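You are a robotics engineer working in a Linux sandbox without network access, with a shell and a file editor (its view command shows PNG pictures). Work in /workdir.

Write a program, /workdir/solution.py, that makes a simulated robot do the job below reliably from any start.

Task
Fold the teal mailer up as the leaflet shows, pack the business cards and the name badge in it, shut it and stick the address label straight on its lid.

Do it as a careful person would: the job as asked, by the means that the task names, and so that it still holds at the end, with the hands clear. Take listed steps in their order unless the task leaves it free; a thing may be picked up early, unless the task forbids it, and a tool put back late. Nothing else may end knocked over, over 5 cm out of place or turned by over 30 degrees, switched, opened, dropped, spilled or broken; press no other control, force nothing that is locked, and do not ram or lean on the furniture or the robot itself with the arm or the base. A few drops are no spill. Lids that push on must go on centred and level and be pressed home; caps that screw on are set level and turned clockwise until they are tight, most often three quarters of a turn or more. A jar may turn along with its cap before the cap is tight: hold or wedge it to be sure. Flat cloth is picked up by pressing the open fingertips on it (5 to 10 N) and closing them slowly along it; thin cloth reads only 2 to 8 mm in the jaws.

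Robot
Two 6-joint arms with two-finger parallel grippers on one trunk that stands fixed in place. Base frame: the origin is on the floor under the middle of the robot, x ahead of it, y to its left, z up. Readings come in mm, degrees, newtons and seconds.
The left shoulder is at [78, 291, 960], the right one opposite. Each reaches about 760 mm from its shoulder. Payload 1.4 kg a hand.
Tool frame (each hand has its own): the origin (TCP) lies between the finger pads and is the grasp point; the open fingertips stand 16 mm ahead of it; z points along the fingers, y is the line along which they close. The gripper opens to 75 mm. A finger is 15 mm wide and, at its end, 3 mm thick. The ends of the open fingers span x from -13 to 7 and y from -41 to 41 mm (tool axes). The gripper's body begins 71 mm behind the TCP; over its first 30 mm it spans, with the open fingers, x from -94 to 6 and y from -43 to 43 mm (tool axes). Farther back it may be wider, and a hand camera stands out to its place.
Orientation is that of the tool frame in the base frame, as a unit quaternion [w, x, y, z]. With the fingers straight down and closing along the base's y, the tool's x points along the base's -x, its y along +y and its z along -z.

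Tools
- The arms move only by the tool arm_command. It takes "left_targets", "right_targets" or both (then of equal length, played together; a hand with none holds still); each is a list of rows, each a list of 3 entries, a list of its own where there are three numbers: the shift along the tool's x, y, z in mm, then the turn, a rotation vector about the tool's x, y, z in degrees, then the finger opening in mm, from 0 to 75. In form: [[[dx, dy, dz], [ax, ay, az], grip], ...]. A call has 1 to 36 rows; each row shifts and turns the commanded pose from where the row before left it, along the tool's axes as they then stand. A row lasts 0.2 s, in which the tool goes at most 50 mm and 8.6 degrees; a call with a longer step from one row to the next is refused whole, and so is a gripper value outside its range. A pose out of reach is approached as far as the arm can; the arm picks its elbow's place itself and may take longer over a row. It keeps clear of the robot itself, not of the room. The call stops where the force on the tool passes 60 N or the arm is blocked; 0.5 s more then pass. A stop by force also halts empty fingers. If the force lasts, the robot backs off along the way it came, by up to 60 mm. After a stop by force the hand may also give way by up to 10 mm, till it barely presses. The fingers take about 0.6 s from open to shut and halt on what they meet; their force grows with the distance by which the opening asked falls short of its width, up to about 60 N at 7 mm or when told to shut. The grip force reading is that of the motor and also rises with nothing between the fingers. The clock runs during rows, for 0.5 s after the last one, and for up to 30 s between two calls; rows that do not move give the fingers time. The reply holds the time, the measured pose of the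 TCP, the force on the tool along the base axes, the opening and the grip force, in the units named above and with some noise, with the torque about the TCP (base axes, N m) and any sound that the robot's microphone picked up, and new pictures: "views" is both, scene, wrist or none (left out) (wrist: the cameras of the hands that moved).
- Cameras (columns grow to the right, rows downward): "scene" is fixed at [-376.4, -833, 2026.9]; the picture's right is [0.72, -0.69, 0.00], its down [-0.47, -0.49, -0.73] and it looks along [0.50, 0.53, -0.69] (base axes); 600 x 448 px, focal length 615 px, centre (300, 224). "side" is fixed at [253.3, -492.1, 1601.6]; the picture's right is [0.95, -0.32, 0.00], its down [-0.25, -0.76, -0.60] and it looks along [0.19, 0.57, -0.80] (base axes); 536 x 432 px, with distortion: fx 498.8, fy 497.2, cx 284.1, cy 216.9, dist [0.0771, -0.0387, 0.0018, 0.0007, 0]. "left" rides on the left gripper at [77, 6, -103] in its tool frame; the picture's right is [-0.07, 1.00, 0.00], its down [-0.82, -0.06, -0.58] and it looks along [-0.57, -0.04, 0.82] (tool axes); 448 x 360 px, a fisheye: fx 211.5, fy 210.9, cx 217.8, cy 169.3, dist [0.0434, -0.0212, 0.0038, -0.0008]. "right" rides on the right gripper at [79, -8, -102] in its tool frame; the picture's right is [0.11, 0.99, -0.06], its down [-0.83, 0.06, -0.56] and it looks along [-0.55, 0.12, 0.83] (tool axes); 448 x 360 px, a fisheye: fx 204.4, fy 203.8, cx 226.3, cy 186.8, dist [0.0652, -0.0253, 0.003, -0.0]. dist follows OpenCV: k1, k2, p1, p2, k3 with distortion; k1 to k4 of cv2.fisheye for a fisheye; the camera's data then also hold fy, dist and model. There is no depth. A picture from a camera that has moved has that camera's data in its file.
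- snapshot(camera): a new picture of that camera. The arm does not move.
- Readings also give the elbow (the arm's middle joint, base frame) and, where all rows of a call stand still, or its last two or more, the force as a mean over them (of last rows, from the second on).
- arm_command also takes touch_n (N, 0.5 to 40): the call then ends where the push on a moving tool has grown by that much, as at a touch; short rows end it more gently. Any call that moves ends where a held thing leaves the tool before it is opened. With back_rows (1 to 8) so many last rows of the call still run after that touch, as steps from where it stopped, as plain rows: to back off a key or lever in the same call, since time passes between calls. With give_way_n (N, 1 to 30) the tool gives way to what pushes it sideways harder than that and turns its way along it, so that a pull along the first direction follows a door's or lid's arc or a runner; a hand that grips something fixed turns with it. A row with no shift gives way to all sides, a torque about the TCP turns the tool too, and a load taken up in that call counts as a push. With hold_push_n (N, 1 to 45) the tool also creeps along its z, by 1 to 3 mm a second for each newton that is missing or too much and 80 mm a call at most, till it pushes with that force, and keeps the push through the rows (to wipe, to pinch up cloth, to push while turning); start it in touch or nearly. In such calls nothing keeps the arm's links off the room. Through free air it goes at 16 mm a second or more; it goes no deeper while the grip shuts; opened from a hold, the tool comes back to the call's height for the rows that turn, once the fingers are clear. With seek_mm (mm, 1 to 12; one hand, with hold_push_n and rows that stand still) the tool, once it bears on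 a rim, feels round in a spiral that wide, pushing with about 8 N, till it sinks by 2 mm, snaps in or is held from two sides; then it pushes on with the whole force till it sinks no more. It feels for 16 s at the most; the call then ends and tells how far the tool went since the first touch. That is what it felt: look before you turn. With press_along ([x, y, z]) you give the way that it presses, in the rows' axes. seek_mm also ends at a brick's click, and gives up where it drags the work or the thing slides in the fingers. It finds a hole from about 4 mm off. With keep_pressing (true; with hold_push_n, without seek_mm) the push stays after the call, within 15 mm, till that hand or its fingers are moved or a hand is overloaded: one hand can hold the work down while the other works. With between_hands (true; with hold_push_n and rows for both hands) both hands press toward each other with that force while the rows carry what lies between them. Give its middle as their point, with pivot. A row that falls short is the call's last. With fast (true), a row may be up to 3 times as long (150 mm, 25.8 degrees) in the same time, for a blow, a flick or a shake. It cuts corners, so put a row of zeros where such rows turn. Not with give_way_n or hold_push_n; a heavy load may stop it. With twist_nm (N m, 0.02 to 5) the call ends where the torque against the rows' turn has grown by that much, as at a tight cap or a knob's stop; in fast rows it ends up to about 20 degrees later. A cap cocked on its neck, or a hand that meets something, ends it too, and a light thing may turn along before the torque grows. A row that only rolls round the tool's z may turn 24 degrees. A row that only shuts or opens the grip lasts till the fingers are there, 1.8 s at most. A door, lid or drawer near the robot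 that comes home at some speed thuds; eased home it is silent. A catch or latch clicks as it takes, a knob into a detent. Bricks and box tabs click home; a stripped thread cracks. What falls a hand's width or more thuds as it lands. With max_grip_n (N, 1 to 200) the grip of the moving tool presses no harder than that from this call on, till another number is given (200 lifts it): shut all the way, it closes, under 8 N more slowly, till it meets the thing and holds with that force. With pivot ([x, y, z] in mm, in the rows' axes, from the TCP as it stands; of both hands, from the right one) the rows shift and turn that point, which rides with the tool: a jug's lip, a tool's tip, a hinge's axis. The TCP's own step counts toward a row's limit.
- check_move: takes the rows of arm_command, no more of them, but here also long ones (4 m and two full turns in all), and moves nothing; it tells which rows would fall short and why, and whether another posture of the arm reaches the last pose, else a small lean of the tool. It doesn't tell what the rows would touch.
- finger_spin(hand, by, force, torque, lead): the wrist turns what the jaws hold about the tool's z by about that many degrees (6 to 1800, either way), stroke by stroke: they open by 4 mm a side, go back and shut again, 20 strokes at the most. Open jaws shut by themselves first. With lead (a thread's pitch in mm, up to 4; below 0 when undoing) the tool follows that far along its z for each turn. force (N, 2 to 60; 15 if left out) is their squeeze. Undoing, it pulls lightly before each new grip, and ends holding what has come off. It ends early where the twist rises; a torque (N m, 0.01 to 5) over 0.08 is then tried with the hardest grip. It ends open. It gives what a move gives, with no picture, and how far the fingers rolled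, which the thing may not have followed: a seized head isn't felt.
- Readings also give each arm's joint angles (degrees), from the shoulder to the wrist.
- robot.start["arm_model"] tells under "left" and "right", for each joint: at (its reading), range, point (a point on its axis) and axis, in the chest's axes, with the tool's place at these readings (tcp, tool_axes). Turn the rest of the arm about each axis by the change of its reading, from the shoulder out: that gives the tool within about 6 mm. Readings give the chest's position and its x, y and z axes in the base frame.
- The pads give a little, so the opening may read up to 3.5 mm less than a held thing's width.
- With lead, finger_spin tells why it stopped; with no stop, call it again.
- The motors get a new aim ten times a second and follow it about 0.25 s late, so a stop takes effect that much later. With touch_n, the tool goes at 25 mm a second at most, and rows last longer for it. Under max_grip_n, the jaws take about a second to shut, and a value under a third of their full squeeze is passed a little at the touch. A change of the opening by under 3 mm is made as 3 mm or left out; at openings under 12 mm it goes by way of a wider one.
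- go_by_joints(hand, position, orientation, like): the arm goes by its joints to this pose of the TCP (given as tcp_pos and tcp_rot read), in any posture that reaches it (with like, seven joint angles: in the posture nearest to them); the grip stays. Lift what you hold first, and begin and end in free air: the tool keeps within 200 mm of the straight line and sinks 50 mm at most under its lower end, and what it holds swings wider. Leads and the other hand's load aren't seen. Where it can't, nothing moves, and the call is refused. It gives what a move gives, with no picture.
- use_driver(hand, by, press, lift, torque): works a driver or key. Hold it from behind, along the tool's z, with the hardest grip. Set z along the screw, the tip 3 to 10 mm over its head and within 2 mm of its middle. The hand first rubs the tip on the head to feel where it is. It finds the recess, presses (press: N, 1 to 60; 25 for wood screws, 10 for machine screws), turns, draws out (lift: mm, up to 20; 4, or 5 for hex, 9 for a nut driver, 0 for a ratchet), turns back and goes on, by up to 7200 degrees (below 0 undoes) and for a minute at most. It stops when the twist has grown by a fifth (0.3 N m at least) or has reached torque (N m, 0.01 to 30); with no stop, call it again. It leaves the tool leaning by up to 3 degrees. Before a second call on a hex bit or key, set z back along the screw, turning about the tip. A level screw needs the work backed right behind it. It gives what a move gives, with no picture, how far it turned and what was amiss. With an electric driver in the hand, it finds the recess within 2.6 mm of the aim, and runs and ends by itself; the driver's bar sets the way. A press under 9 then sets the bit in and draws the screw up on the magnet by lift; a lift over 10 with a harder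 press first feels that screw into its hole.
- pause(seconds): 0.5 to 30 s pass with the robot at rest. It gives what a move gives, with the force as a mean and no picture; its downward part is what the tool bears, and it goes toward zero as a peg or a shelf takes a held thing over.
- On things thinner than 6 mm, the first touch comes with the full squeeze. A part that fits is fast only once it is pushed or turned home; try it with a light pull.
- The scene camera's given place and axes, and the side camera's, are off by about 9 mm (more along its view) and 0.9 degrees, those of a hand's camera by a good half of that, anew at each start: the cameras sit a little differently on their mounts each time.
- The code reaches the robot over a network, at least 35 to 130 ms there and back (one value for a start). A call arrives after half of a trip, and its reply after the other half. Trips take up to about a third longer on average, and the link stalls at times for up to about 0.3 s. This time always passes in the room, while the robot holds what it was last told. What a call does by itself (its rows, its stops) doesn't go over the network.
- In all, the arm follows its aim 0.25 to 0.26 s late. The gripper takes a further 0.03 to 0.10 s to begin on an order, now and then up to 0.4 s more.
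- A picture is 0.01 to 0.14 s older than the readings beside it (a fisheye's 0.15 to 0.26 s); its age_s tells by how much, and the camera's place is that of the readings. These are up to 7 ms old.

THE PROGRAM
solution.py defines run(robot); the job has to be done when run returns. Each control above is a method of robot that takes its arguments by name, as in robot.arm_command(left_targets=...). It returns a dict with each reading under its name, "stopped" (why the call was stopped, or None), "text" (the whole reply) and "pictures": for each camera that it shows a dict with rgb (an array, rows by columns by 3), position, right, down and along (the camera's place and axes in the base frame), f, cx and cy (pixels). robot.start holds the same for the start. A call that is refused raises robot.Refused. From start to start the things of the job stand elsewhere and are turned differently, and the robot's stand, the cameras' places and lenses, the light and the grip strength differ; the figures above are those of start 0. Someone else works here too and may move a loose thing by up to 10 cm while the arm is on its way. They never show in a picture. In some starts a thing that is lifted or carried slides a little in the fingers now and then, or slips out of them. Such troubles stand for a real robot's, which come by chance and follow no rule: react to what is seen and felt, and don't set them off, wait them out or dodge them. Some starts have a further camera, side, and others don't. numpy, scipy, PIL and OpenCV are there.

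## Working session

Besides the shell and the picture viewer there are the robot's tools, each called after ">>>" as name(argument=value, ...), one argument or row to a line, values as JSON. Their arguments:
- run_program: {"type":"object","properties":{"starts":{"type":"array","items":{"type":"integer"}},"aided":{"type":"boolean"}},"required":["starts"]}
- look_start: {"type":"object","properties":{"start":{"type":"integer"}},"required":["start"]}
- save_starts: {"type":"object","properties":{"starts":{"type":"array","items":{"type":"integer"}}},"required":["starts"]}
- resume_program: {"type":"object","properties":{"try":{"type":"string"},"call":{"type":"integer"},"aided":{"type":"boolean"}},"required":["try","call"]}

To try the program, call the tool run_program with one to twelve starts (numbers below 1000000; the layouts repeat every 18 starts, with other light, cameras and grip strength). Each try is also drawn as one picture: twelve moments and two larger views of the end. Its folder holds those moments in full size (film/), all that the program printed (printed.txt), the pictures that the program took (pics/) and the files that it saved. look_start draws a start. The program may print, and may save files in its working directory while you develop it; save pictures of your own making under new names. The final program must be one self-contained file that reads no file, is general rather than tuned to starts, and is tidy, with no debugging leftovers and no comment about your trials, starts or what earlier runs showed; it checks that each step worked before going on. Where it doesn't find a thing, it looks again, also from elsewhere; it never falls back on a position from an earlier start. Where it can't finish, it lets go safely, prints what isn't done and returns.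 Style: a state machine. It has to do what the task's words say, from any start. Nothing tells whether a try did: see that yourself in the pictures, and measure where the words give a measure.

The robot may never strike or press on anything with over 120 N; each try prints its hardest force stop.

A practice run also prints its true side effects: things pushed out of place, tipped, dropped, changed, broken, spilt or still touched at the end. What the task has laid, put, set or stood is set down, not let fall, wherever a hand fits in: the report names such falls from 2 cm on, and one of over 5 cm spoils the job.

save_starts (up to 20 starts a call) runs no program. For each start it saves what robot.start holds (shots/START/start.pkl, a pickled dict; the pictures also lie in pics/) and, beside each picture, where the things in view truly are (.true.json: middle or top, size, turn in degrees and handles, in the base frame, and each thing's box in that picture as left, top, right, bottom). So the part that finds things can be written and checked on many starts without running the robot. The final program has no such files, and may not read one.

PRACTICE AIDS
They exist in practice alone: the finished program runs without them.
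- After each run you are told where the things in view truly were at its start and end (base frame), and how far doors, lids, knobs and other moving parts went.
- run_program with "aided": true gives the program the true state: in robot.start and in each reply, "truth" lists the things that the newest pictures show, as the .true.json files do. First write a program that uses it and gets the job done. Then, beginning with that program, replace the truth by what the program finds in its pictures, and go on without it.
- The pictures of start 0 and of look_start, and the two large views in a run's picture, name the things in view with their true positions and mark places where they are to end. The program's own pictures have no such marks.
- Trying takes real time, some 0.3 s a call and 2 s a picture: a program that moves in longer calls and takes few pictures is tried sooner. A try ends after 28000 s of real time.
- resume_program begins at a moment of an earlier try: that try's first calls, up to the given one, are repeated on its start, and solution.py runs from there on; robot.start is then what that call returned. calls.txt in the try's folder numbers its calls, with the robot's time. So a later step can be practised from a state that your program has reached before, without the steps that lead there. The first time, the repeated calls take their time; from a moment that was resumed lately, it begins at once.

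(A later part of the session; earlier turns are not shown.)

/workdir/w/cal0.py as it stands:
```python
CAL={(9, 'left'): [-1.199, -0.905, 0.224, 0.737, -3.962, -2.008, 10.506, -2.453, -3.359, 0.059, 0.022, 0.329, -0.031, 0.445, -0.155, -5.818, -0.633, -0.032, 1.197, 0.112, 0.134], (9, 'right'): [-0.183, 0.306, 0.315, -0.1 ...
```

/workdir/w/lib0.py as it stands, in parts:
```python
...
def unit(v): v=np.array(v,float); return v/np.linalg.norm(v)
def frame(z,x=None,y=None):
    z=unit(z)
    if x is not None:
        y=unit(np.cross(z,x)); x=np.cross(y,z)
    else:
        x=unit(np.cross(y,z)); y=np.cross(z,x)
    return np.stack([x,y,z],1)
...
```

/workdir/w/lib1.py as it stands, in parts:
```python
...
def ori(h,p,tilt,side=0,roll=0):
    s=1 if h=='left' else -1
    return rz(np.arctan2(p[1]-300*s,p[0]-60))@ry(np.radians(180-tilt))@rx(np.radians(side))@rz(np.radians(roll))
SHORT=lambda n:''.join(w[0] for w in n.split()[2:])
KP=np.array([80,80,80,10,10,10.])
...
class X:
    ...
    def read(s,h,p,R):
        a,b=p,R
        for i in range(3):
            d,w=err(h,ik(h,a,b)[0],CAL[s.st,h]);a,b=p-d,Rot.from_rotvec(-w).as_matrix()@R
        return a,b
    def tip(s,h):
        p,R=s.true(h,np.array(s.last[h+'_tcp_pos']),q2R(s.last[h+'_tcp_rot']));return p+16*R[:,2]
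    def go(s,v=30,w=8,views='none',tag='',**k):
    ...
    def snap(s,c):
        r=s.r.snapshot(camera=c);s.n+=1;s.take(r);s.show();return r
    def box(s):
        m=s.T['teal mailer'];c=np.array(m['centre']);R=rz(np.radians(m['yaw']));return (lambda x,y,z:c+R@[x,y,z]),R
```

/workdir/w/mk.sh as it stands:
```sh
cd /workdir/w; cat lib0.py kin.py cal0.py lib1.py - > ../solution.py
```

```bash
cd /workdir/w; sh mk.sh <<'E'
def run(robot):
    b=X(robot,12);P,MR=b.box()
    p=P(60,10,0);Rr=ori('right',p,25,0,0)
    b.go(right=([300,-250,930],ori('right',[300,-250],10),60),left=([260,220,930],ori('left',[260,220],20),0));b.go(right=(P(65,15,20),Rr,60))
    b.go(right=[(P(65,15,3),Rr,60),(None,None,60,(0,0,-4))],v=4)
    b.go(right=(P(85,-60,3),Rr,60,(0,0,-4)),v=6,views='wrist');b.go(right=(b.tip('right'),Rr,60,(0,0,-12)),v=6,views='wrist');P,MR=b.box()
    Rl=MR@frame([.9,.8,-1],y=[0,0,-1]);x=-35
    b.go(left=[(P(-100,-130,80),Rl,0),(P(x,-135,-15),Rl,0)],v=20,views='both')
    arc=lambda a:P(x,-55-58*np.cos(np.radians(a))+10,58*np.sin(np.radians(a))-18)
    for a in(0,10,20,30,40): b.go(left=(arc(a),Rl,0),v=4,views='wrist')
    b.go(left=(arc(5),Rl,0),v=6,views='wrist')
    b.go(left=[(arc(a),Rl,0) for a in(30,45,60,75)],v=6,views='wrist')
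    back=[(P(x,-90,30),Rl,0),(P(x,-115,15),Rl,0)];under=(P(x,-85,18),Rl,0)
    b.go(left=back,v=6,views='wrist')
    robot.pause(seconds=20);b.snap('left')
    b.go(left=[under,(P(x,-55,35),Rl,0)],v=6,views='wrist')
    b.go(left=(P(x,-35,35),Rl,0),v=6,views='both')
    b.go(left=back,v=6,views='wrist')
    b.go(left=[under,(P(x,-55,35),Rl,0),(P(x,-20,30),Rl,0)],v=6,views='both')
    b.go(left=back,v=6,views='wrist')
    b.go(left=[under,(P(x,-55,35),Rl,0),(P(x,-20,30),Rl,0)],v=6,views='wrist')
    robot.pause(seconds=20);b.snap('left')
    b.go(left=back,v=6,views='wrist')
    robot.pause(seconds=30);b.snap('left')
    pickle.dump(b.log,open('log.pkl','wb'))
E
```

```text
(no output)
```

>>> run_program(
  starts=[12],
  aided=true,
)

```text
start 12: the program ran to its end; ended at 126 s after 27 calls; force stops 0; side effects: post box is still touched; post box right side is still touched; picture: runs/008_start12/film.png
truly, at the start (base frame, mm): teal mailer middle [423.0, -19.0, 758.0], turned -85.0 degrees; business cards middle [555.0, -256.0, 767.0], turned -146.0 degrees; teal mailer inside top [427.0, -19.0, 759.0], turned -85.0 degrees; name badge middle [410.0, -282.0, 765.0], turned 55.0 degrees; address label middle [616.0, 239.0, 833.0], turned -124.0 degrees; name slat middle [331.0, -508.0, 774.0], turned -96.0 degrees; name slat middle [369.0, -512.0, 774.0], turned -96.0 degrees; teal mailer left front ear middle [331.0, 96.0, 758.0], turned to -0.0 degrees (shut 90.0, open 0.0); name slat middle [407.0, -516.0, 774.0], turned -96.0 degrees; teal mailer front wall middle [340.0, -26.0, 758.0], turned to 0.0 degrees (shut 90.0, open 0.0); slat holder middle [426.0, -518.0, 764.0], turned -96.0 degrees; name slat middle [445.0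, -520.0, 774.0], turned -96.0 degrees; teal mailer left outer wall middle [412.0, 111.0, 758.0], turned to 0.0 degrees (shut 90.0, open 0.0); teal mailer left wall top middle [409.0, 142.0, 758.0], turned to 0.0 degrees (shut 90.0, open 0.0); teal mailer left inner wall middle [407.0, 172.0, 758.0], turned to 0.0 degrees (shut 90.0, open 0.0); name slat middle [483.0, -525.0, 774.0], turned -96.0 degrees
truly, at the end (base frame, mm): teal mailer middle [401.0, -28.0, 758.0], turned -87.0 degrees; business cards middle [555.0, -256.0, 767.0], turned -146.0 degrees; teal mailer inside top [405.0, -28.0, 759.0], turned -87.0 degrees; name badge middle [409.0, -287.0, 765.0], turned 56.0 degrees; address label middle [616.0, 239.0, 833.0], turned -124.0 degrees; teal mailer right outer wall middle [409.0, -158.0, 758.0], turned to -0.0 degrees (shut 90.0, open 0.0); teal mailer right front ear middle [326.0, -155.0, 758.0], turned to 0.0 degrees (shut 90.0, open 0.0); teal mailer right wall top middle [410.0, -189.0, 758.0], turned to 0.0 degrees (shut 90.0, open 0.0); teal mailer front wall middle [318.0, -33.0, 758.0], turned to 0.0 degrees (shut 90.0, open 0.0); teal mailer right inner wall middle [412.0, -220.0, 758.0], turned to 0.0 degrees (shut 90.0, open 0.0); teal mailer left front ear middle [312.0, 90.0, 758.0], turned to -0.0 degrees (shut 90.0, open 0.0); teal mailer right back ear middle [490.0, -146.0, 758.0], turned to 0.0 degrees (shut 90.0, open 0.0); teal mailer back wall middle [485.0, -23.0, 758.0], turned to -0.0 degrees (shut 90.0, open 0.0); teal mailer left outer wall middle [394.0, 102.0, 758.0], turned to -0.0 degrees (shut 90.0, open 0.0); teal mailer left wall top middle [392.0, 133.0, 758.0], turned to 0.0 degrees (shut 90.0, open 0.0); teal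 mailer right lid wing middle [576.0, -133.0, 758.0], turned to 0.0 degrees (shut 90.0, open 0.0)
truly, parts that move: teal mailer left front ear turns from 90 (shut) to 0 (open) degrees: -0 at the start, -0 to -0 on the way, -0 at the end; teal mailer front wall turns from 90 (shut) to 0 (open) degrees: 0 at the start, 0 to 0 on the way, 0 at the end; teal mailer left outer wall turns from 90 (shut) to 0 (open) degrees: 0 at the start, 0 to 0 on the way, -0 at the end; teal mailer left wall top turns from 90 (shut) to 0 (open) degrees: 0 at the start, 0 to 0 on the way, 0 at the end; teal mailer left inner wall turns from 90 (shut) to 0 (open) degrees: 0 at the start, 0 to 0 on the way, -0 at the end; teal mailer right front ear turns from 90 (shut) to 0 (open) degrees: -0 at the start, -0 to -0 on the way, 0 at the end; teal mailer right inner wall turns from 90 (shut) to 0 (open) degrees: 0 at the start, 0 to 0 on the way, 0 at the end; teal mailer right wall top turns from 90 (shut) to 0 (open) degrees: 0 at the start, 0 to 0 on the way, 0 at the end
#1  l tip[260.  217.7 930.3] e[ 0.  -2.3  0.3] F[ 0.3 -1.4  0.7] w0.0 r tip[ 298.9 -251.2  931.4] e[-1.1 -1.2  1.4] F[-2.  -1.2 -1.4] w60.0 
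#2  r tip[441.8 -83.6 778.8] e[-1.8 -1.2  0.8] F[-2.8 -1.5  0. ] w60.0 
#3  r tip[442.1 -83.2 760.5] e[-1.5 -0.7 -0.5] F[0.2 0.  3.3] w60.0 
#4  r tip[ 379.6 -107.2  761.3] e[8.9 1.7 0.3] F[2.7 1.1 1.4] w60.0  M 401 -28 758 -87 0 
#5  r tip[ 379.8 -109.3  759.2] e[ 0.2 -2.1 -2. ] F[-1.3 -0.1 14.3] w60.0  M 401 -28 758 -87 0 
#6  l tip[263.5  26.9 788.6] e[-0.9 27.  45.6] F[0.2 0.9 2.2] w0.0  left hand out of reach, approached as far as the arm can: row 14 (row 14: the arm would meet the robot's body; short by 10.0 mm and 0.0 degrees) M 401 -28 758 -87 0 
#7  l tip[263.6  25.7 788.6] e[-32.7  24.2  48.6] F[-0.8  0.8  3.2] w0.0  left hand out of reach, approached as far as the arm can: row 1 (row 1: the arm would meet the robot's body; short by 3.0 mm and 0.0 degrees) M 401 -28 758 -87 0 
#8  l tip[264.   27.9 794.2] e[-33.2  26.3  44.1] F[-1.  -0.1  1.2] w0.0  M 401 -28 758 -87 0 
#9  l tip[266.9  28.7 802.6] e[-32.9  26.9  42.8] F[-0.1 -0.6 -0.8] w0.0  M 401 -28 758 -87 0 
#10  l tip[271.   29.4 812. ] e[-33.   27.5  43. ] F[-0.3  0.9  0.4] w0.0  M 401 -28 758 -87 0 
#11  l tip[276.5  28.8 819.1] e[-33.4  26.5  41.8] F[-0.3 -0.5 -0.9] w0.0  M 401 -28 758 -87 0 
#12  l tip[264.1  27.6 790. ] e[-32.4  26.   45. ] F[0.6 0.3 2.2] w0.0  M 401 -28 758 -87 0 
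#13  l tip[305.6  30.3 837.8] e[-33.6  26.4  41.7] F[-0.2 -0.5 -1.3] w0.0  M 401 -28 758 -87 0 
#14  l tip[250.2  26.7 817.9] e[-34.1  25.7  44.9] F[-0.2 -0.6 -0.6] w0.0  M 401 -28 758 -87 0 
 M 401 -28 758 -87 0 
#16  l tip[310.7  30.6 836.2] e[-33.6  26.5  43.2] F[-1.8  0.9  0.9] w0.0  M 401 -28 758 -87 0 
#17  l tip[331.2  30.3 837.5] e[-33.1  25.1  44.5] F[-1.1  0.4  1.6] w0.0  M 401 -28 758 -87 0 
#18  l tip[252.1  27.5 818.4] e[-32.3  26.6  45.4] F[0.2 0.1 0.9] w0.0  M 401 -28 758 -87 0 
#19  l tip[347.1  32.2 832.4] e[-32.1  26.3  44.4] F[-1.   0.1  0.3] w0.0  M 401 -28 758 -87 0 
#20  l tip[251.7  26.8 819. ] e[-32.7  25.9  46. ] F[-0.1 -0.7 -0.1] w0.0  M 401 -28 758 -87 0 
#21  l tip[345.5  33.6 833.3] e[-33.7  27.7  45.3] F[-0.1 -0.4  0.2] w0.0  M 401 -28 758 -87 0 
 M 401 -28 758 -87 0 
#23  l tip[250.9  28.6 820.6] e[-33.4  27.7  47.6] F[-0.7  0.9  1.8] w0.0  M 401 -28 758 -87 0 
 M 401 -28 758 -87 0
```

```bash
cd /workdir/w; python3 - <<'E'
s=open('lib1.py').read()
s=s.replace("        return r\n    def show","        if r['stopped'] or any('reach' in k for k in r): raise SystemExit\n        return r\n    def show")
s+='''def run(robot):
    try: main(robot)
    except SystemExit: print('ABORT')
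'''
open('lib1.py','w').write(s)
E
sh mk.sh <<'E'
def main(robot):
    b=X(robot,9);P,MR=b.box()
    p=P(-50,15,0);Rr=ori('left',p,20,0,0)
    b.go(right=([300,-250,930],ori('right',[300,-250],10),0),left=(P(-55,15,20),Rr,60))
    b.go(left=[(P(-55,15,3),Rr,60),(None,None,60,(0,0,-12))],v=4)
    Rl=MR@frame([-.9,.9,-1],y=[0,0,1]);x=60
    go=lambda w,**k:b.go(right=w,**k)
    go([(P(100,-130,80),Rl,0),(P(x,-130,-15),Rl,0)],v=20,views='both');P,MR=b.box()
    arc=lambda a:P(x,-55-58*np.cos(np.radians(a))+10,58*np.sin(np.radians(a))-18)
    for a in(0,10,20,30,40): go((arc(a),Rl,0),v=4,views='wrist')
    go((arc(5),Rl,0),v=6,views='wrist')
    go([(arc(a),Rl,0) for a in(30,45,60,75)],v=6,views='wrist')
    back=[(P(x,-90,30),Rl,0),(P(x,-115,10),Rl,0)];under=(P(x,-85,15),Rl,0)
    go(back,v=6,views='wrist')
    robot.pause(seconds=20);b.snap('right')
    go([under,(P(x,-55,35),Rl,0)],v=6,views='wrist')
    go((P(x,-35,35),Rl,0),v=6,views='both')
    go(back,v=6,views='wrist')
    go([under,(P(x,-55,35),Rl,0),(P(x,-20,30),Rl,0)],v=6,views='both')
    go(back,v=6,views='wrist')
    go([under,(P(x,-55,35),Rl,0),(P(x,-20,30),Rl,0)],v=6,views='wrist')
    robot.pause(seconds=20);b.snap('right')
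    go(back,v=6,views='wrist')
    robot.pause(seconds=30);b.snap('right')
E
```

```text
(no output)
```

>>> run_program(
  starts=[9],
  aided=true,
)

```text
start 9: the program ran to its end; ended at 9 s after 3 calls; force stops 0; side effects: post box is still touched; picture: runs/009_start9/film.png
truly, at the start (base frame, mm): teal mailer middle [445.0, 104.0, 743.0], turned -92.0 degrees; business cards middle [576.0, -151.0, 751.0], turned 20.0 degrees; teal mailer inside top [449.0, 104.0, 744.0], turned -92.0 degrees; name badge middle [704.0, -105.0, 750.0], turned -92.0 degrees; address label middle [589.0, 427.0, 818.0], turned -109.0 degrees; teal mailer front wall middle [361.0, 108.0, 743.0], turned to 0.0 degrees (shut 90.0, open 0.0); teal mailer left front ear middle [367.0, 230.0, 743.0], turned to -0.0 degrees (shut 90.0, open 0.0); teal mailer left outer wall middle [450.0, 234.0, 743.0], turned to 0.0 degrees (shut 90.0, open 0.0); teal mailer right front ear middle [358.0, -15.0, 743.0], turned to -0.0 degrees (shut 90.0, open 0.0); teal mailer left wall top middle [451.0, 266.0, 743.0], turned to 0.0 degrees (shut 90.0, open 0.0); teal mailer left inner wall middle [452.0, 296.0, 743.0], turned to 0.0 degrees (shut 90.0, open 0.0); name slat middle [558.0, -371.0, 758.0], turned -78.0 degrees; teal mailer right outer wall middle [440.0, -25.0, 743.0], turned to 0.0 degrees (shut 90.0, open 0.0); teal mailer back wall middle [529.0, 101.0, 743.0], turned to -0.0 degrees (shut 90.0, open 0.0); teal mailer left back ear middle [532.0, 224.0, 743.0], turned to 0.0 degrees (shut 90.0, open 0.0); teal mailer right wall top middle [439.0, -57.0, 743.0], turned to 0.0 degrees (shut 90.0, open 0.0)
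truly, at the end (base frame, mm): teal mailer middle [445.0, 105.0, 743.0], turned -92.0 degrees; business cards middle [576.0, -151.0, 751.0], turned 20.0 degrees; teal mailer inside top [449.0, 105.0, 744.0], turned -92.0 degrees; name badge middle [704.0, -105.0, 750.0], turned -92.0 degrees; address label middle [589.0, 427.0, 818.0], turned -109.0 degrees; teal mailer left outer wall middle [449.0, 235.0, 743.0], turned to 0.0 degrees (shut 90.0, open 0.0); teal mailer right front ear middle [358.0, -15.0, 743.0], turned to 0.0 degrees (shut 90.0, open 0.0); teal mailer back wall middle [529.0, 102.0, 743.0], turned to 0.0 degrees (shut 90.0, open 0.0); teal mailer left back ear middle [531.0, 225.0, 743.0], turned to 0.0 degrees (shut 90.0, open 0.0); teal mailer left wall top middle [450.0, 266.0, 743.0], turned to -0.0 degrees (shut 90.0, open 0.0); teal mailer front wall middle [361.0, 108.0, 743.0], turned to 0.0 degrees (shut 90.0, open 0.0); teal mailer left front ear middle [367.0, 230.0, 743.0], turned to 0.0 degrees (shut 90.0, open 0.0); teal mailer left inner wall middle [452.0, 297.0, 743.0], turned to -0.0 degrees (shut 90.0, open 0.0); teal mailer right outer wall middle [440.0, -25.0, 743.0], turned to -0.0 degrees (shut 90.0, open 0.0); teal mailer right wall top middle [439.0, -56.0, 743.0], turned to -0.0 degrees (shut 90.0, open 0.0); teal mailer lid middle [611.0, 99.0, 743.0], turned to -0.0 degrees (shut 90.0, open 0.0)
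truly, parts that move: teal mailer front wall turns from 90 (shut) to 0 (open) degrees: 0 at the start, 0 to 0 on the way, 0 at the end; teal mailer left front ear turns from 90 (shut) to 0 (open) degrees: -0 at the start, -0 to -0 on the way, 0 at the end; teal mailer left outer wall turns from 90 (shut) to 0 (open) degrees: 0 at the start, 0 to 0 on the way, 0 at the end; teal mailer right front ear turns from 90 (shut) to 0 (open) degrees: -0 at the start, -0 to -0 on the way, 0 at the end; teal mailer left wall top turns from 90 (shut) to 0 (open) degrees: 0 at the start, 0 to 0 on the way, -0 at the end; teal mailer left inner wall turns from 90 (shut) to 0 (open) degrees: 0 at the start, 0 to 0 on the way, -0 at the end; teal mailer right outer wall turns from 90 (shut) to 0 (open) degrees: 0 at the start, 0 to 0 on the way, -0 at the end; teal mailer back wall turns from 90 (shut) to 0 (open) degrees: -0 at the start, -0 to -0 on the way, 0 at the end
#1  l tip[460.6 157.7 765.2] e[-1.3 -0.7  2.2] F[-0.2 -0.9  0.3] w59.8 r tip[ 299.6 -249.9  930.6] e[-0.4  0.1  0.6] F[ 0.3 -0.9  0.3] w0.0 
#2  l tip[455.1 159.2 740.6] e[-6.8  0.8 -5.4] F[ 0.2  0.  10.4] w59.8 
#3  r tip[311.7  24.5 787.3] e[ -1.3 -24.   59.3] F[-0.2 -0.4  2. ] w0.0  right hand out of reach, approached as far as the arm can: row 18 (row 18: the arm would meet the robot's body; short by 12.0 mm and 0.0 degrees) M 445 105 743 -92 0 
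ABORT
```

```bash
cd /workdir/w; sh mk.sh <<'E'
def main(robot):
    b=X(robot,12);P,MR=b.box()
    p=P(60,0,0);Rr=ori('right',p,25,0,0)
    b.go(right=([300,-250,930],ori('right',[300,-250],10),60),left=([300,220,930],ori('left',[260,220],10),75));b.go(right=(P(55,0,20),Rr,60))
    b.go(right=[(P(55,0,3),Rr,60),(None,None,60,(0,0,-15))],v=4)
    go=lambda w,**k:b.go(left=w,**k)
    for lean,F in((.17,6),(.07,9),(.3,6)):
        Rl=MR@frame([lean,0,-1],x=[0,-1,0]);o=MR@unit([1,0,lean])*37.5
        go((P(-228,0,20)+o,Rl,75),views='wrist');P,MR=b.box()
        go([(P(-228,0,-1)+o,Rl,75),(None,None,75,(0,0,-2))],v=4)
        go([(P(-220,0,-1)+o,Rl,75,MR@(F,0,-2))],v=2,views='wrist')
        for z in(4,9,16,28):
            go([(P(-100-np.sqrt(120**2-z*z),0,z)+o,Rl,75,MR@(F,0,-F*z/120))],v=1.5,views='wrist')
        go((P(-235,0,30)+o,Rl,75),views='wrist')
        if b.T['teal mailer left inner wall']['centre'][2]>761: break
E
```

```text
(no output)
```

>>> run_program(
  starts=[12],
  aided=true,
)

```text
start 12: the program ran to its end; ended at 47 s after 27 calls; force stops 0; side effects: post box is still touched; picture: runs/010_start12/film.png
truly, at the start (base frame, mm): teal mailer middle [423.0, -19.0, 758.0], turned -85.0 degrees; business cards middle [555.0, -256.0, 767.0], turned -146.0 degrees; teal mailer inside top [427.0, -19.0, 759.0], turned -85.0 degrees; name badge middle [410.0, -282.0, 765.0], turned 55.0 degrees; address label middle [616.0, 239.0, 833.0], turned -124.0 degrees; name slat middle [331.0, -508.0, 774.0], turned -96.0 degrees; name slat middle [369.0, -512.0, 774.0], turned -96.0 degrees; teal mailer left front ear middle [331.0, 96.0, 758.0], turned to -0.0 degrees (shut 90.0, open 0.0); name slat middle [407.0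, -516.0, 774.0], turned -96.0 degrees; teal mailer front wall middle [340.0, -26.0, 758.0], turned to 0.0 degrees (shut 90.0, open 0.0); slat holder middle [426.0, -518.0, 764.0], turned -96.0 degrees; name slat middle [445.0, -520.0, 774.0], turned -96.0 degrees; teal mailer left outer wall middle [412.0, 111.0, 758.0], turned to 0.0 degrees (shut 90.0, open 0.0); teal mailer left wall top middle [409.0, 142.0, 758.0], turned to 0.0 degrees (shut 90.0, open 0.0); teal mailer left inner wall middle [407.0, 172.0, 758.0], turned to 0.0 degrees (shut 90.0, open 0.0); name slat middle [483.0, -525.0, 774.0], turned -96.0 degrees
truly, at the end (base frame, mm): teal mailer middle [423.0, -19.0, 758.0], turned -85.0 degrees; business cards middle [555.0, -256.0, 767.0], turned -146.0 degrees; teal mailer inside top [427.0, -19.0, 759.0], turned -85.0 degrees; name badge middle [410.0, -282.0, 765.0], turned 55.0 degrees; address label middle [616.0, 239.0, 833.0], turned -124.0 degrees; teal mailer left inner wall middle [407.0, 172.0, 759.0], turned to 0.8 degrees (shut 90.0, open 0.0); teal mailer left wall top middle [410.0, 142.0, 758.0], turned to 0.8 degrees (shut 90.0, open 0.0); teal mailer right outer wall middle [435.0, -149.0, 758.0], turned to 0.0 degrees (shut 90.0, open 0.0); teal mailer left outer wall middle [412.0, 110.0, 758.0], turned to 0.0 degrees (shut 90.0, open 0.0); teal mailer right front ear middle [352.0, -148.0, 758.0], turned to 0.0 degrees (shut 90.0, open 0.0); teal mailer front wall middle [340.0, -26.0, 758.0], turned to 0.0 degrees (shut 90.0, open 0.0); teal mailer right wall top middle [437.0, -180.0, 758.0], turned to -0.0 degrees (shut 90.0, open 0.0); teal mailer right back ear middle [516.0, -134.0, 758.0], turned to 0.0 degrees (shut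 90.0, open 0.0); teal mailer back wall middle [507.0, -12.0, 758.0], turned to 0.0 degrees (shut 90.0, open 0.0); teal mailer left front ear middle [331.0, 96.0, 758.0], turned to -0.0 degrees (shut 90.0, open 0.0); teal mailer left back ear middle [495.0, 110.0, 758.0], turned to -0.0 degrees (shut 90.0, open 0.0)
truly, parts that move: teal mailer left front ear turns from 90 (shut) to 0 (open) degrees: -0 at the start, -0 to -0 on the way, -0 at the end; teal mailer front wall turns from 90 (shut) to 0 (open) degrees: 0 at the start, 0 to 0 on the way, 0 at the end; teal mailer left outer wall turns from 90 (shut) to 0 (open) degrees: 0 at the start, 0 to 2.9 on the way, 0 at the end; teal mailer left wall top turns from 90 (shut) to 0 (open) degrees: 0 at the start, -0.1 to 11.2 on the way, 0.8 at the end; teal mailer left inner wall turns from 90 (shut) to 0 (open) degrees: 0 at the start, 0 to 11.7 on the way, 0.8 at the end; teal mailer right front ear turns from 90 (shut) to 0 (open) degrees: -0 at the start, -0 to -0 on the way, 0 at the end; teal mailer right inner wall turns from 90 (shut) to 0 (open) degrees: 0 at the start, 0 to 0 on the way, -0 at the end; teal mailer right wall top turns from 90 (shut) to 0 (open) degrees: 0 at the start, 0 to 0 on the way, -0 at the end
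2 -1.2  1.5] F[-1.8 -1.1 -1.2] w60.0 
#2  r tip[425.8 -75.4 778.4] e[-2.  -1.6  0.4] F[-2.3 -1.3  0.2] w60.0 
#3  r tip[424.7 -75.4 758.1] e[-3.1 -1.7 -2.9] F[-2.1 -0.4 17.9] w60.0 
#4  l tip[403.2 171.6 782.9] e[-3.2  0.3 -1.4] F[-2.1  0.2  1.1] w75.0  M 423 -19 758 -85 0 
#5  l tip[405.5 171.2 761.2] e[-0.9 -0.2 -2.1] F[-2.   0.4  1.1] w75.0 
#6  l tip[406.7 158.2 763.1] e[-0.3 -5.2 -0.2] F[0.6 5.  0.9] w75.0  M 423 -19 758 -85 0 
#7  l tip[406.5 157.8 766.4] e[-0.6 -5.4 -1.8] F[-0.3  4.5 -0.6] w75.0  M 423 -19 758 -85 0 low=2
#8  l tip[406.6 158.  769.3] e[-0.5 -5.  -4. ] F[0.1 4.5 0.1] w75.0  M 423 -19 758 -85 0 liw=1 low=2 lwt=2
#9  l tip[406.6 157.4 775.2] e[-0.5 -4.9 -5.1] F[0.9 2.6 0.1] w75.0  M 423 -19 758 -85 0 liw=4 low=2 lwt=4
#10  l tip[406.8 153.6 787.5] e[-0.5 -6.5 -4.7] F[ 0.2  4.  -0.4] w75.0  M 423 -19 758 -85 0 liw=11 low=1 lwt=11
#11  l tip[404.  176.3 792.7] e[-1.7 -2.  -1.6] F[-1.   0.2 -0.1] w75.0  M 423 -19 758 -85 0 
#12  l tip[406.1 171.6 782.7] e[-0.3  0.7  2.1] F[-1.5  1.8  0.2] w75.0  M 423 -19 758 -85 0 
#13  l tip[404.8 173.5 757.3] e[-1.6  2.7 -2.3] F[-3.1  1.5  2.1] w75.0 
#14  l tip[407.1 156.3 759.4] e[ 0.  -6.6 -0.3] F[-3.8  9.   1.6] w75.0  M 423 -19 758 -85 0 
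#15  l tip[407.1 156.2 759.6] e[ 0.  -6.6 -5. ] F[ 0.2  8.6 -0.6] w75.0  M 423 -19 758 -85 0 
#16  l tip[407.3 156.  761.9] e[ 0.2 -6.6 -7.8] F[ 1.3  7.4 -0.5] w75.0  M 423 -19 758 -85 0 low=1
#17  l tip[407.2 156.3 767.7] e[ 0.  -5.5 -8.9] F[-0.3  6.9 -0.1] w75.0  M 423 -19 758 -85 0 liw=1 low=3 lwt=1
#18  l tip[407.5 152.3 781.7] e[ 0.1 -7.3 -7. ] F[-0.6  7.7 -0.1] w75.0  M 423 -19 758 -85 0 liw=12 lwt=11
#19  l tip[403.9 178.7 786.6] e[-1.9  0.8 -4. ] F[ 1.7 -0.7 -0.5] w75.0  M 423 -19 758 -85 0 
#20  l tip[403.4 173.4 784.3] e[-2.8  1.1 -4.4] F[ 1.3 -0.7  0.3] w75.0  M 423 -19 758 -85 0 
#21  l tip[404.8 173.7 766.6] e[-1.4  1.3 -1.2] F[1.4 0.7 3.6] w74.9 
#22  l tip[405.3 158.8 768. ] e[-1.6 -5.5  0.2] F[1.9 4.6 1.6] w75.0  M 423 -19 758 -85 0 
#23  l tip[405.2 158.6 768.5] e[-1.7 -5.7 -4.3] F[ 0.6  4.6 -0.4] w75.0  M 423 -19 758 -85 0 
#24  l tip[405.1 158.5 774.4] e[-1.8 -5.5 -3.3] F[0.2 3.1 0. ] w75.0  M 423 -19 758 -85 0 liw=2 low=1 lwt=2
#25  l tip[404.2 141.6 785.5] e[ -2.9 -21.8   0.7] F[-0.4  0.2 -1.5] w75.0  M 423 -19 758 -85 0 liw=1 lwt=1
#26  l tip[409.2 138.  795.5] e[  1.9 -23.1  -1.3] F[ 0.6 -0.3 -0.3] w75.0  M 423 -19 758 -85 0 liw=1 lwt=1
#27  l tip[402.4 178.6 794.9] e[-3.3 -0.7 -3.9] F[ 0.3 -0.3  1.2] w75.0  M 423 -19 758 -85 0 liw=1 lwt=1
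```

```bash
cd /workdir/w; sh mk.sh <<'E'
def main(robot):
    b=X(robot,12);P,MR=b.box()
    p=P(60,0,0);Rr=ori('right',p,35,0,0);Rr=MR@frame([-.8,0,-1],y=[0,1,0]);Rr=MR@frame([-.8,0,-1],x=[1,0,0])
    b.go(right=([300,-250,930],ori('right',[300,-250],10),60),left=([300,220,930],ori('left',[260,220],10),75));b.go(right=(P(30,20,20),Rr,60))
    b.go(right=[(P(30,20,3),Rr,60),(None,None,60,(0,0,-18))],v=4)
    go=lambda w,**k:b.go(left=w,**k)
    Rl=MR@frame([.4,.1,-1],x=[-1,0,0]);g=40;o=MR@unit([0,1,.1])*g/2;x=-30;F=7
    go((P(x,-120,20)+o,Rl,g),views='wrist');P,MR=b.box()
    go([(P(x,-120,-1)+o,Rl,g),(None,None,g,(0,0,-2))],v=4)
    go([(P(x,-113,-1)+o,Rl,g,MR@(0,F,-2))],v=2,views='wrist')
    def arc(a,r=58,f=0,t=0):
        c,s=np.cos(np.radians(a)),np.sin(np.radians(a));return (P(x,-55-r*c,r*s)+o,Rl,g,MR@(0,f*c+t*s,-f*s+t*c))
    for a,f in((8,7),(16,7),(25,6),(35,4),(45,3)): go(arc(a,58,f),v=2,views='wrist')
    go((P(x,-125,35)+o,Rl,g),views='wrist',v=5)
    go([(P(x,-120,5)+o,Rl,g),(P(x,-108,10)+o,Rl,g),(P(x,-90,30)+o,Rl,g),(P(x,-70,40)+o,Rl,g)],views='wrist',v=4)
    for y in(-70,-55,-40,-25,-10):
        go((P(x,y,40)+o,Rl,g),views='both',v=5)
        go((P(x,-110,35)+o,Rl,75),views='wrist',v=5)
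    robot.pause(seconds=30);b.snap('left')
    go((P(x,-10,40)+o,Rl,g),views='both',v=5)
    robot.pause(seconds=20);b.snap('left')
    go((P(x,-110,35)+o,Rl,75),views='wrist',v=5)
E
```

```text
(no output)
```

>>> run_program(
  starts=[12],
  aided=true,
)

```text
start 12: the program ran to its end; ended at 126 s after 29 calls; force stops 0; side effects: post box is still touched; picture: runs/011_start12/film.png
truly, at the start (base frame, mm): teal mailer middle [423.0, -19.0, 758.0], turned -85.0 degrees; business cards middle [555.0, -256.0, 767.0], turned -146.0 degrees; teal mailer inside top [427.0, -19.0, 759.0], turned -85.0 degrees; name badge middle [410.0, -282.0, 765.0], turned 55.0 degrees; address label middle [616.0, 239.0, 833.0], turned -124.0 degrees; name slat middle [331.0, -508.0, 774.0], turned -96.0 degrees; name slat middle [369.0, -512.0, 774.0], turned -96.0 degrees; teal mailer left front ear middle [331.0, 96.0, 758.0], turned to -0.0 degrees (shut 90.0, open 0.0); name slat middle [407.0, -516.0, 774.0], turned -96.0 degrees; teal mailer front wall middle [340.0, -26.0, 758.0], turned to 0.0 degrees (shut 90.0, open 0.0); slat holder middle [426.0, -518.0, 764.0], turned -96.0 degrees; name slat middle [445.0, -520.0, 774.0], turned -96.0 degrees; teal mailer left outer wall middle [412.0, 111.0, 758.0], turned to 0.0 degrees (shut 90.0, open 0.0); teal mailer left wall top middle [409.0, 142.0, 758.0], turned to 0.0 degrees (shut 90.0, open 0.0); teal mailer left inner wall middle [407.0, 172.0, 758.0], turned to 0.0 degrees (shut 90.0, open 0.0); name slat middle [483.0, -525.0, 774.0], turned -96.0 degrees
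truly, at the end (base frame, mm): teal mailer middle [428.0, -19.0, 758.0], turned -85.0 degrees; business cards middle [555.0, -256.0, 767.0], turned -146.0 degrees; teal mailer inside top [432.0, -19.0, 759.0], turned -85.0 degrees; name badge middle [410.0, -282.0, 765.0], turned 55.0 degrees; address label middle [616.0, 239.0, 833.0], turned -124.0 degrees; teal mailer front wall middle [345.0, -26.0, 758.0], turned to -0.0 degrees (shut 90.0, open 0.0); teal mailer back wall middle [512.0, -12.0, 758.0], turned to 0.0 degrees (shut 90.0, open 0.0); teal mailer right outer wall middle [439.0, -149.0, 758.0], turned to 0.1 degrees (shut 90.0, open 0.0); teal mailer right back ear middle [521.0, -134.0, 758.0], turned to 0.2 degrees (shut 90.0, open 0.0); teal mailer left front ear middle [335.0, 96.0, 758.0], turned to 0.0 degrees (shut 90.0, open 0.0); teal mailer right wall top middle [442.0, -180.0, 758.0], turned to -0.0 degrees (shut 90.0, open 0.0); teal mailer right front ear middle [356.0, -148.0, 758.0], turned to 0.0 degrees (shut 90.0, open 0.0); teal mailer left outer wall middle [417.0, 110.0, 758.0], turned to 0.1 degrees (shut 90.0, open 0.0); teal mailer right inner wall middle [444.0, -211.0, 758.0], turned to -0.0 degrees (shut 90.0, open 0.0); teal mailer lid middle [594.0, -5.0, 758.0], turned to -0.0 degrees (shut 90.0, open 0.0); teal mailer right lid wing middle [605.0, -119.0, 758.0], turned to 0.0 degrees (shut 90.0, open 0.0)
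truly, parts that move: teal mailer left front ear turns from 90 (shut) to 0 (open) degrees: -0 at the start, -0 to -0 on the way, 0 at the end; teal mailer front wall turns from 90 (shut) to 0 (open) degrees: 0 at the start, 0 to 0 on the way, -0 at the end; teal mailer left outer wall turns from 90 (shut) to 0 (open) degrees: 0 at the start, 0 to 0.1 on the way, 0.1 at the end; teal mailer left wall top turns from 90 (shut) to 0 (open) degrees: 0 at the start, 0 to 0 on the way, -0 at the end; teal mailer left inner wall turns from 90 (shut) to 0 (open) degrees: 0 at the start, 0 to 0 on the way, 0 at the end; teal mailer right front ear turns from 90 (shut) to 0 (open) degrees: -0 at the start, -0 to -0 on the way, 0 at the end; teal mailer right inner wall turns from 90 (shut) to 0 (open) degrees: 0 at the start, 0 to 0 on the way, -0 at the end; teal mailer right wall top turns from 90 (shut) to 0 (open) degrees: 0 at the start, 0 to 0 on the way, -0 at the end
#1  l tip[300.3 218.6 929.5] e[ 0.3 -1.4 -0.5] F[ 0.7 -1.   0.1] w75.0 r tip[ 298.6 -250.8  930.8] e[-1.4 -0.8  0.8] F[-0.4 -1.1  0. ] w60.0 
#2  r tip[445.6 -47.9 779.4] e[ 0.1 -0.8  1.4] F[-3.2 -0.9 -0.1] w60.0 
#3  r tip[446.1 -51.5 758.4] e[ 0.5 -4.4 -2.6] F[-4.3 -2.8 22. ] w59.5 
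#4  l tip[321.1   5.6 780.5] e[0.4 3.5 0.5] F[-1.   2.3  0.6] w40.0  M 423 -19 758 -85 0 
#5  l tip[319.9   4.3 758.3] e[-0.7  2.1 -0.7] F[-0.1  0.3  2.3] w39.9 
#6  l tip[366.6   1.7 770.1] e[39.  -1.1 11.1] F[-0.8  2.   1. ] w40.0  M 424 -19 758 -85 0 
#7  l tip[370.1  -0.8 776. ] e[41.9 -3.6  8. ] F[-1.5  1.3 -0.6] w40.0  M 424 -19 758 -85 0 
#8  l tip[369.6   0.9 781.9] e[39.7 -2.1  5.9] F[ 0.3 -1.  -0.9] w40.0  M 424 -19 758 -85 0 
#9  l tip[364.4   5.  784.8] e[31.4  1.7  0.3] F[-0.2  0.  -1. ] w40.0  M 424 -19 758 -85 0 
#10  l tip[356.1   6.8 790.6] e[18.   3.1 -2.7] F[-0.8  0.4 -0.7] w40.0  M 424 -19 758 -85 0 
#11  l tip[353.5   7.9 797. ] e[ 9.   3.6 -4. ] F[-0.7 -1.1  0.4] w40.0  M 424 -19 758 -85 0 
#12  l tip[314.7   3.4 793.1] e[-1.   1.7 -1.9] F[ 1.2 -0.8 -1.2] w40.0  M 424 -19 758 -85 0 
#13  l tip[359.4   8.7 798.9] e[-11.1   2.2  -1.1] F[-2.3  0.3  0.8] w39.8  M 424 -19 758 -85 0 
#14  l tip[359.4   8.6 799. ] e[-11.1   2.1  -1. ] F[-3.   2.3  0.3] w39.8  M 424 -19 758 -85 0 
#15  l tip[329.9   1.6 792.7] e[-0.8 -1.4 -2.3] F[ 2.1 -1.8  0. ] w74.8  M 424 -19 758 -85 0 
#16  l tip[359.7   8.2 801.3] e[-25.7   0.4   1.3] F[-7.3  3.2  4.3] w39.2  M 425 -19 758 -85 0 
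#17  l tip[329.6   2.  794.5] e[-1.  -1.1 -0.5] F[ 1.9 -1.2  0. ] w75.0  M 426 -19 758 -85 0 
#18  l tip[363.5   9.6 803.8] e[-36.9   0.5   3.8] F[-10.9   5.    6. ] w39.0  M 426 -19 758 -85 0 
#19  l tip[329.2   2.1 794.4] e[-1.4 -0.9 -0.6] F[ 1.  -0.7  0.3] w75.0  M 427 -20 758 -85 0 
#20  l tip[414.   10.8 801.8] e[-1.3  0.4  1.8] F[ 0.5  0.1 -0.2] w40.0  M 427 -19 758 -85 0 
#21  l tip[329.8   3.6 793.8] e[-0.9  0.6 -1.2] F[ 1.  -1.3  0.5] w75.0  M 427 -19 758 -85 0 
#22  l tip[427.1  11.1 801.3] e[-3.1 -0.6  1.3] F[-0.9  0.9 -1. ] w40.0  M 427 -19 758 -85 0 
#23  l tip[329.6   1.9 794.1] e[-1.  -1.1 -0.9] F[ 1.  -0.2 -1.5] w75.0  M 427 -19 758 -85 0 
 M 428 -19 758 -85 0 
#25  l tip[427.   12.1 800.3] e[-3.3  0.3  0.3] F[-3.7  2.9  0.9] w40.1  M 428 -19 758 -85 0 
 M 428 -19 758 -85 0 
#27  l tip[330.    3.2 793.8] e[-0.6  0.2 -1.2] F[ 1.6 -2.  -0.5] w75.0  M 428 -19 758 -85 0
```

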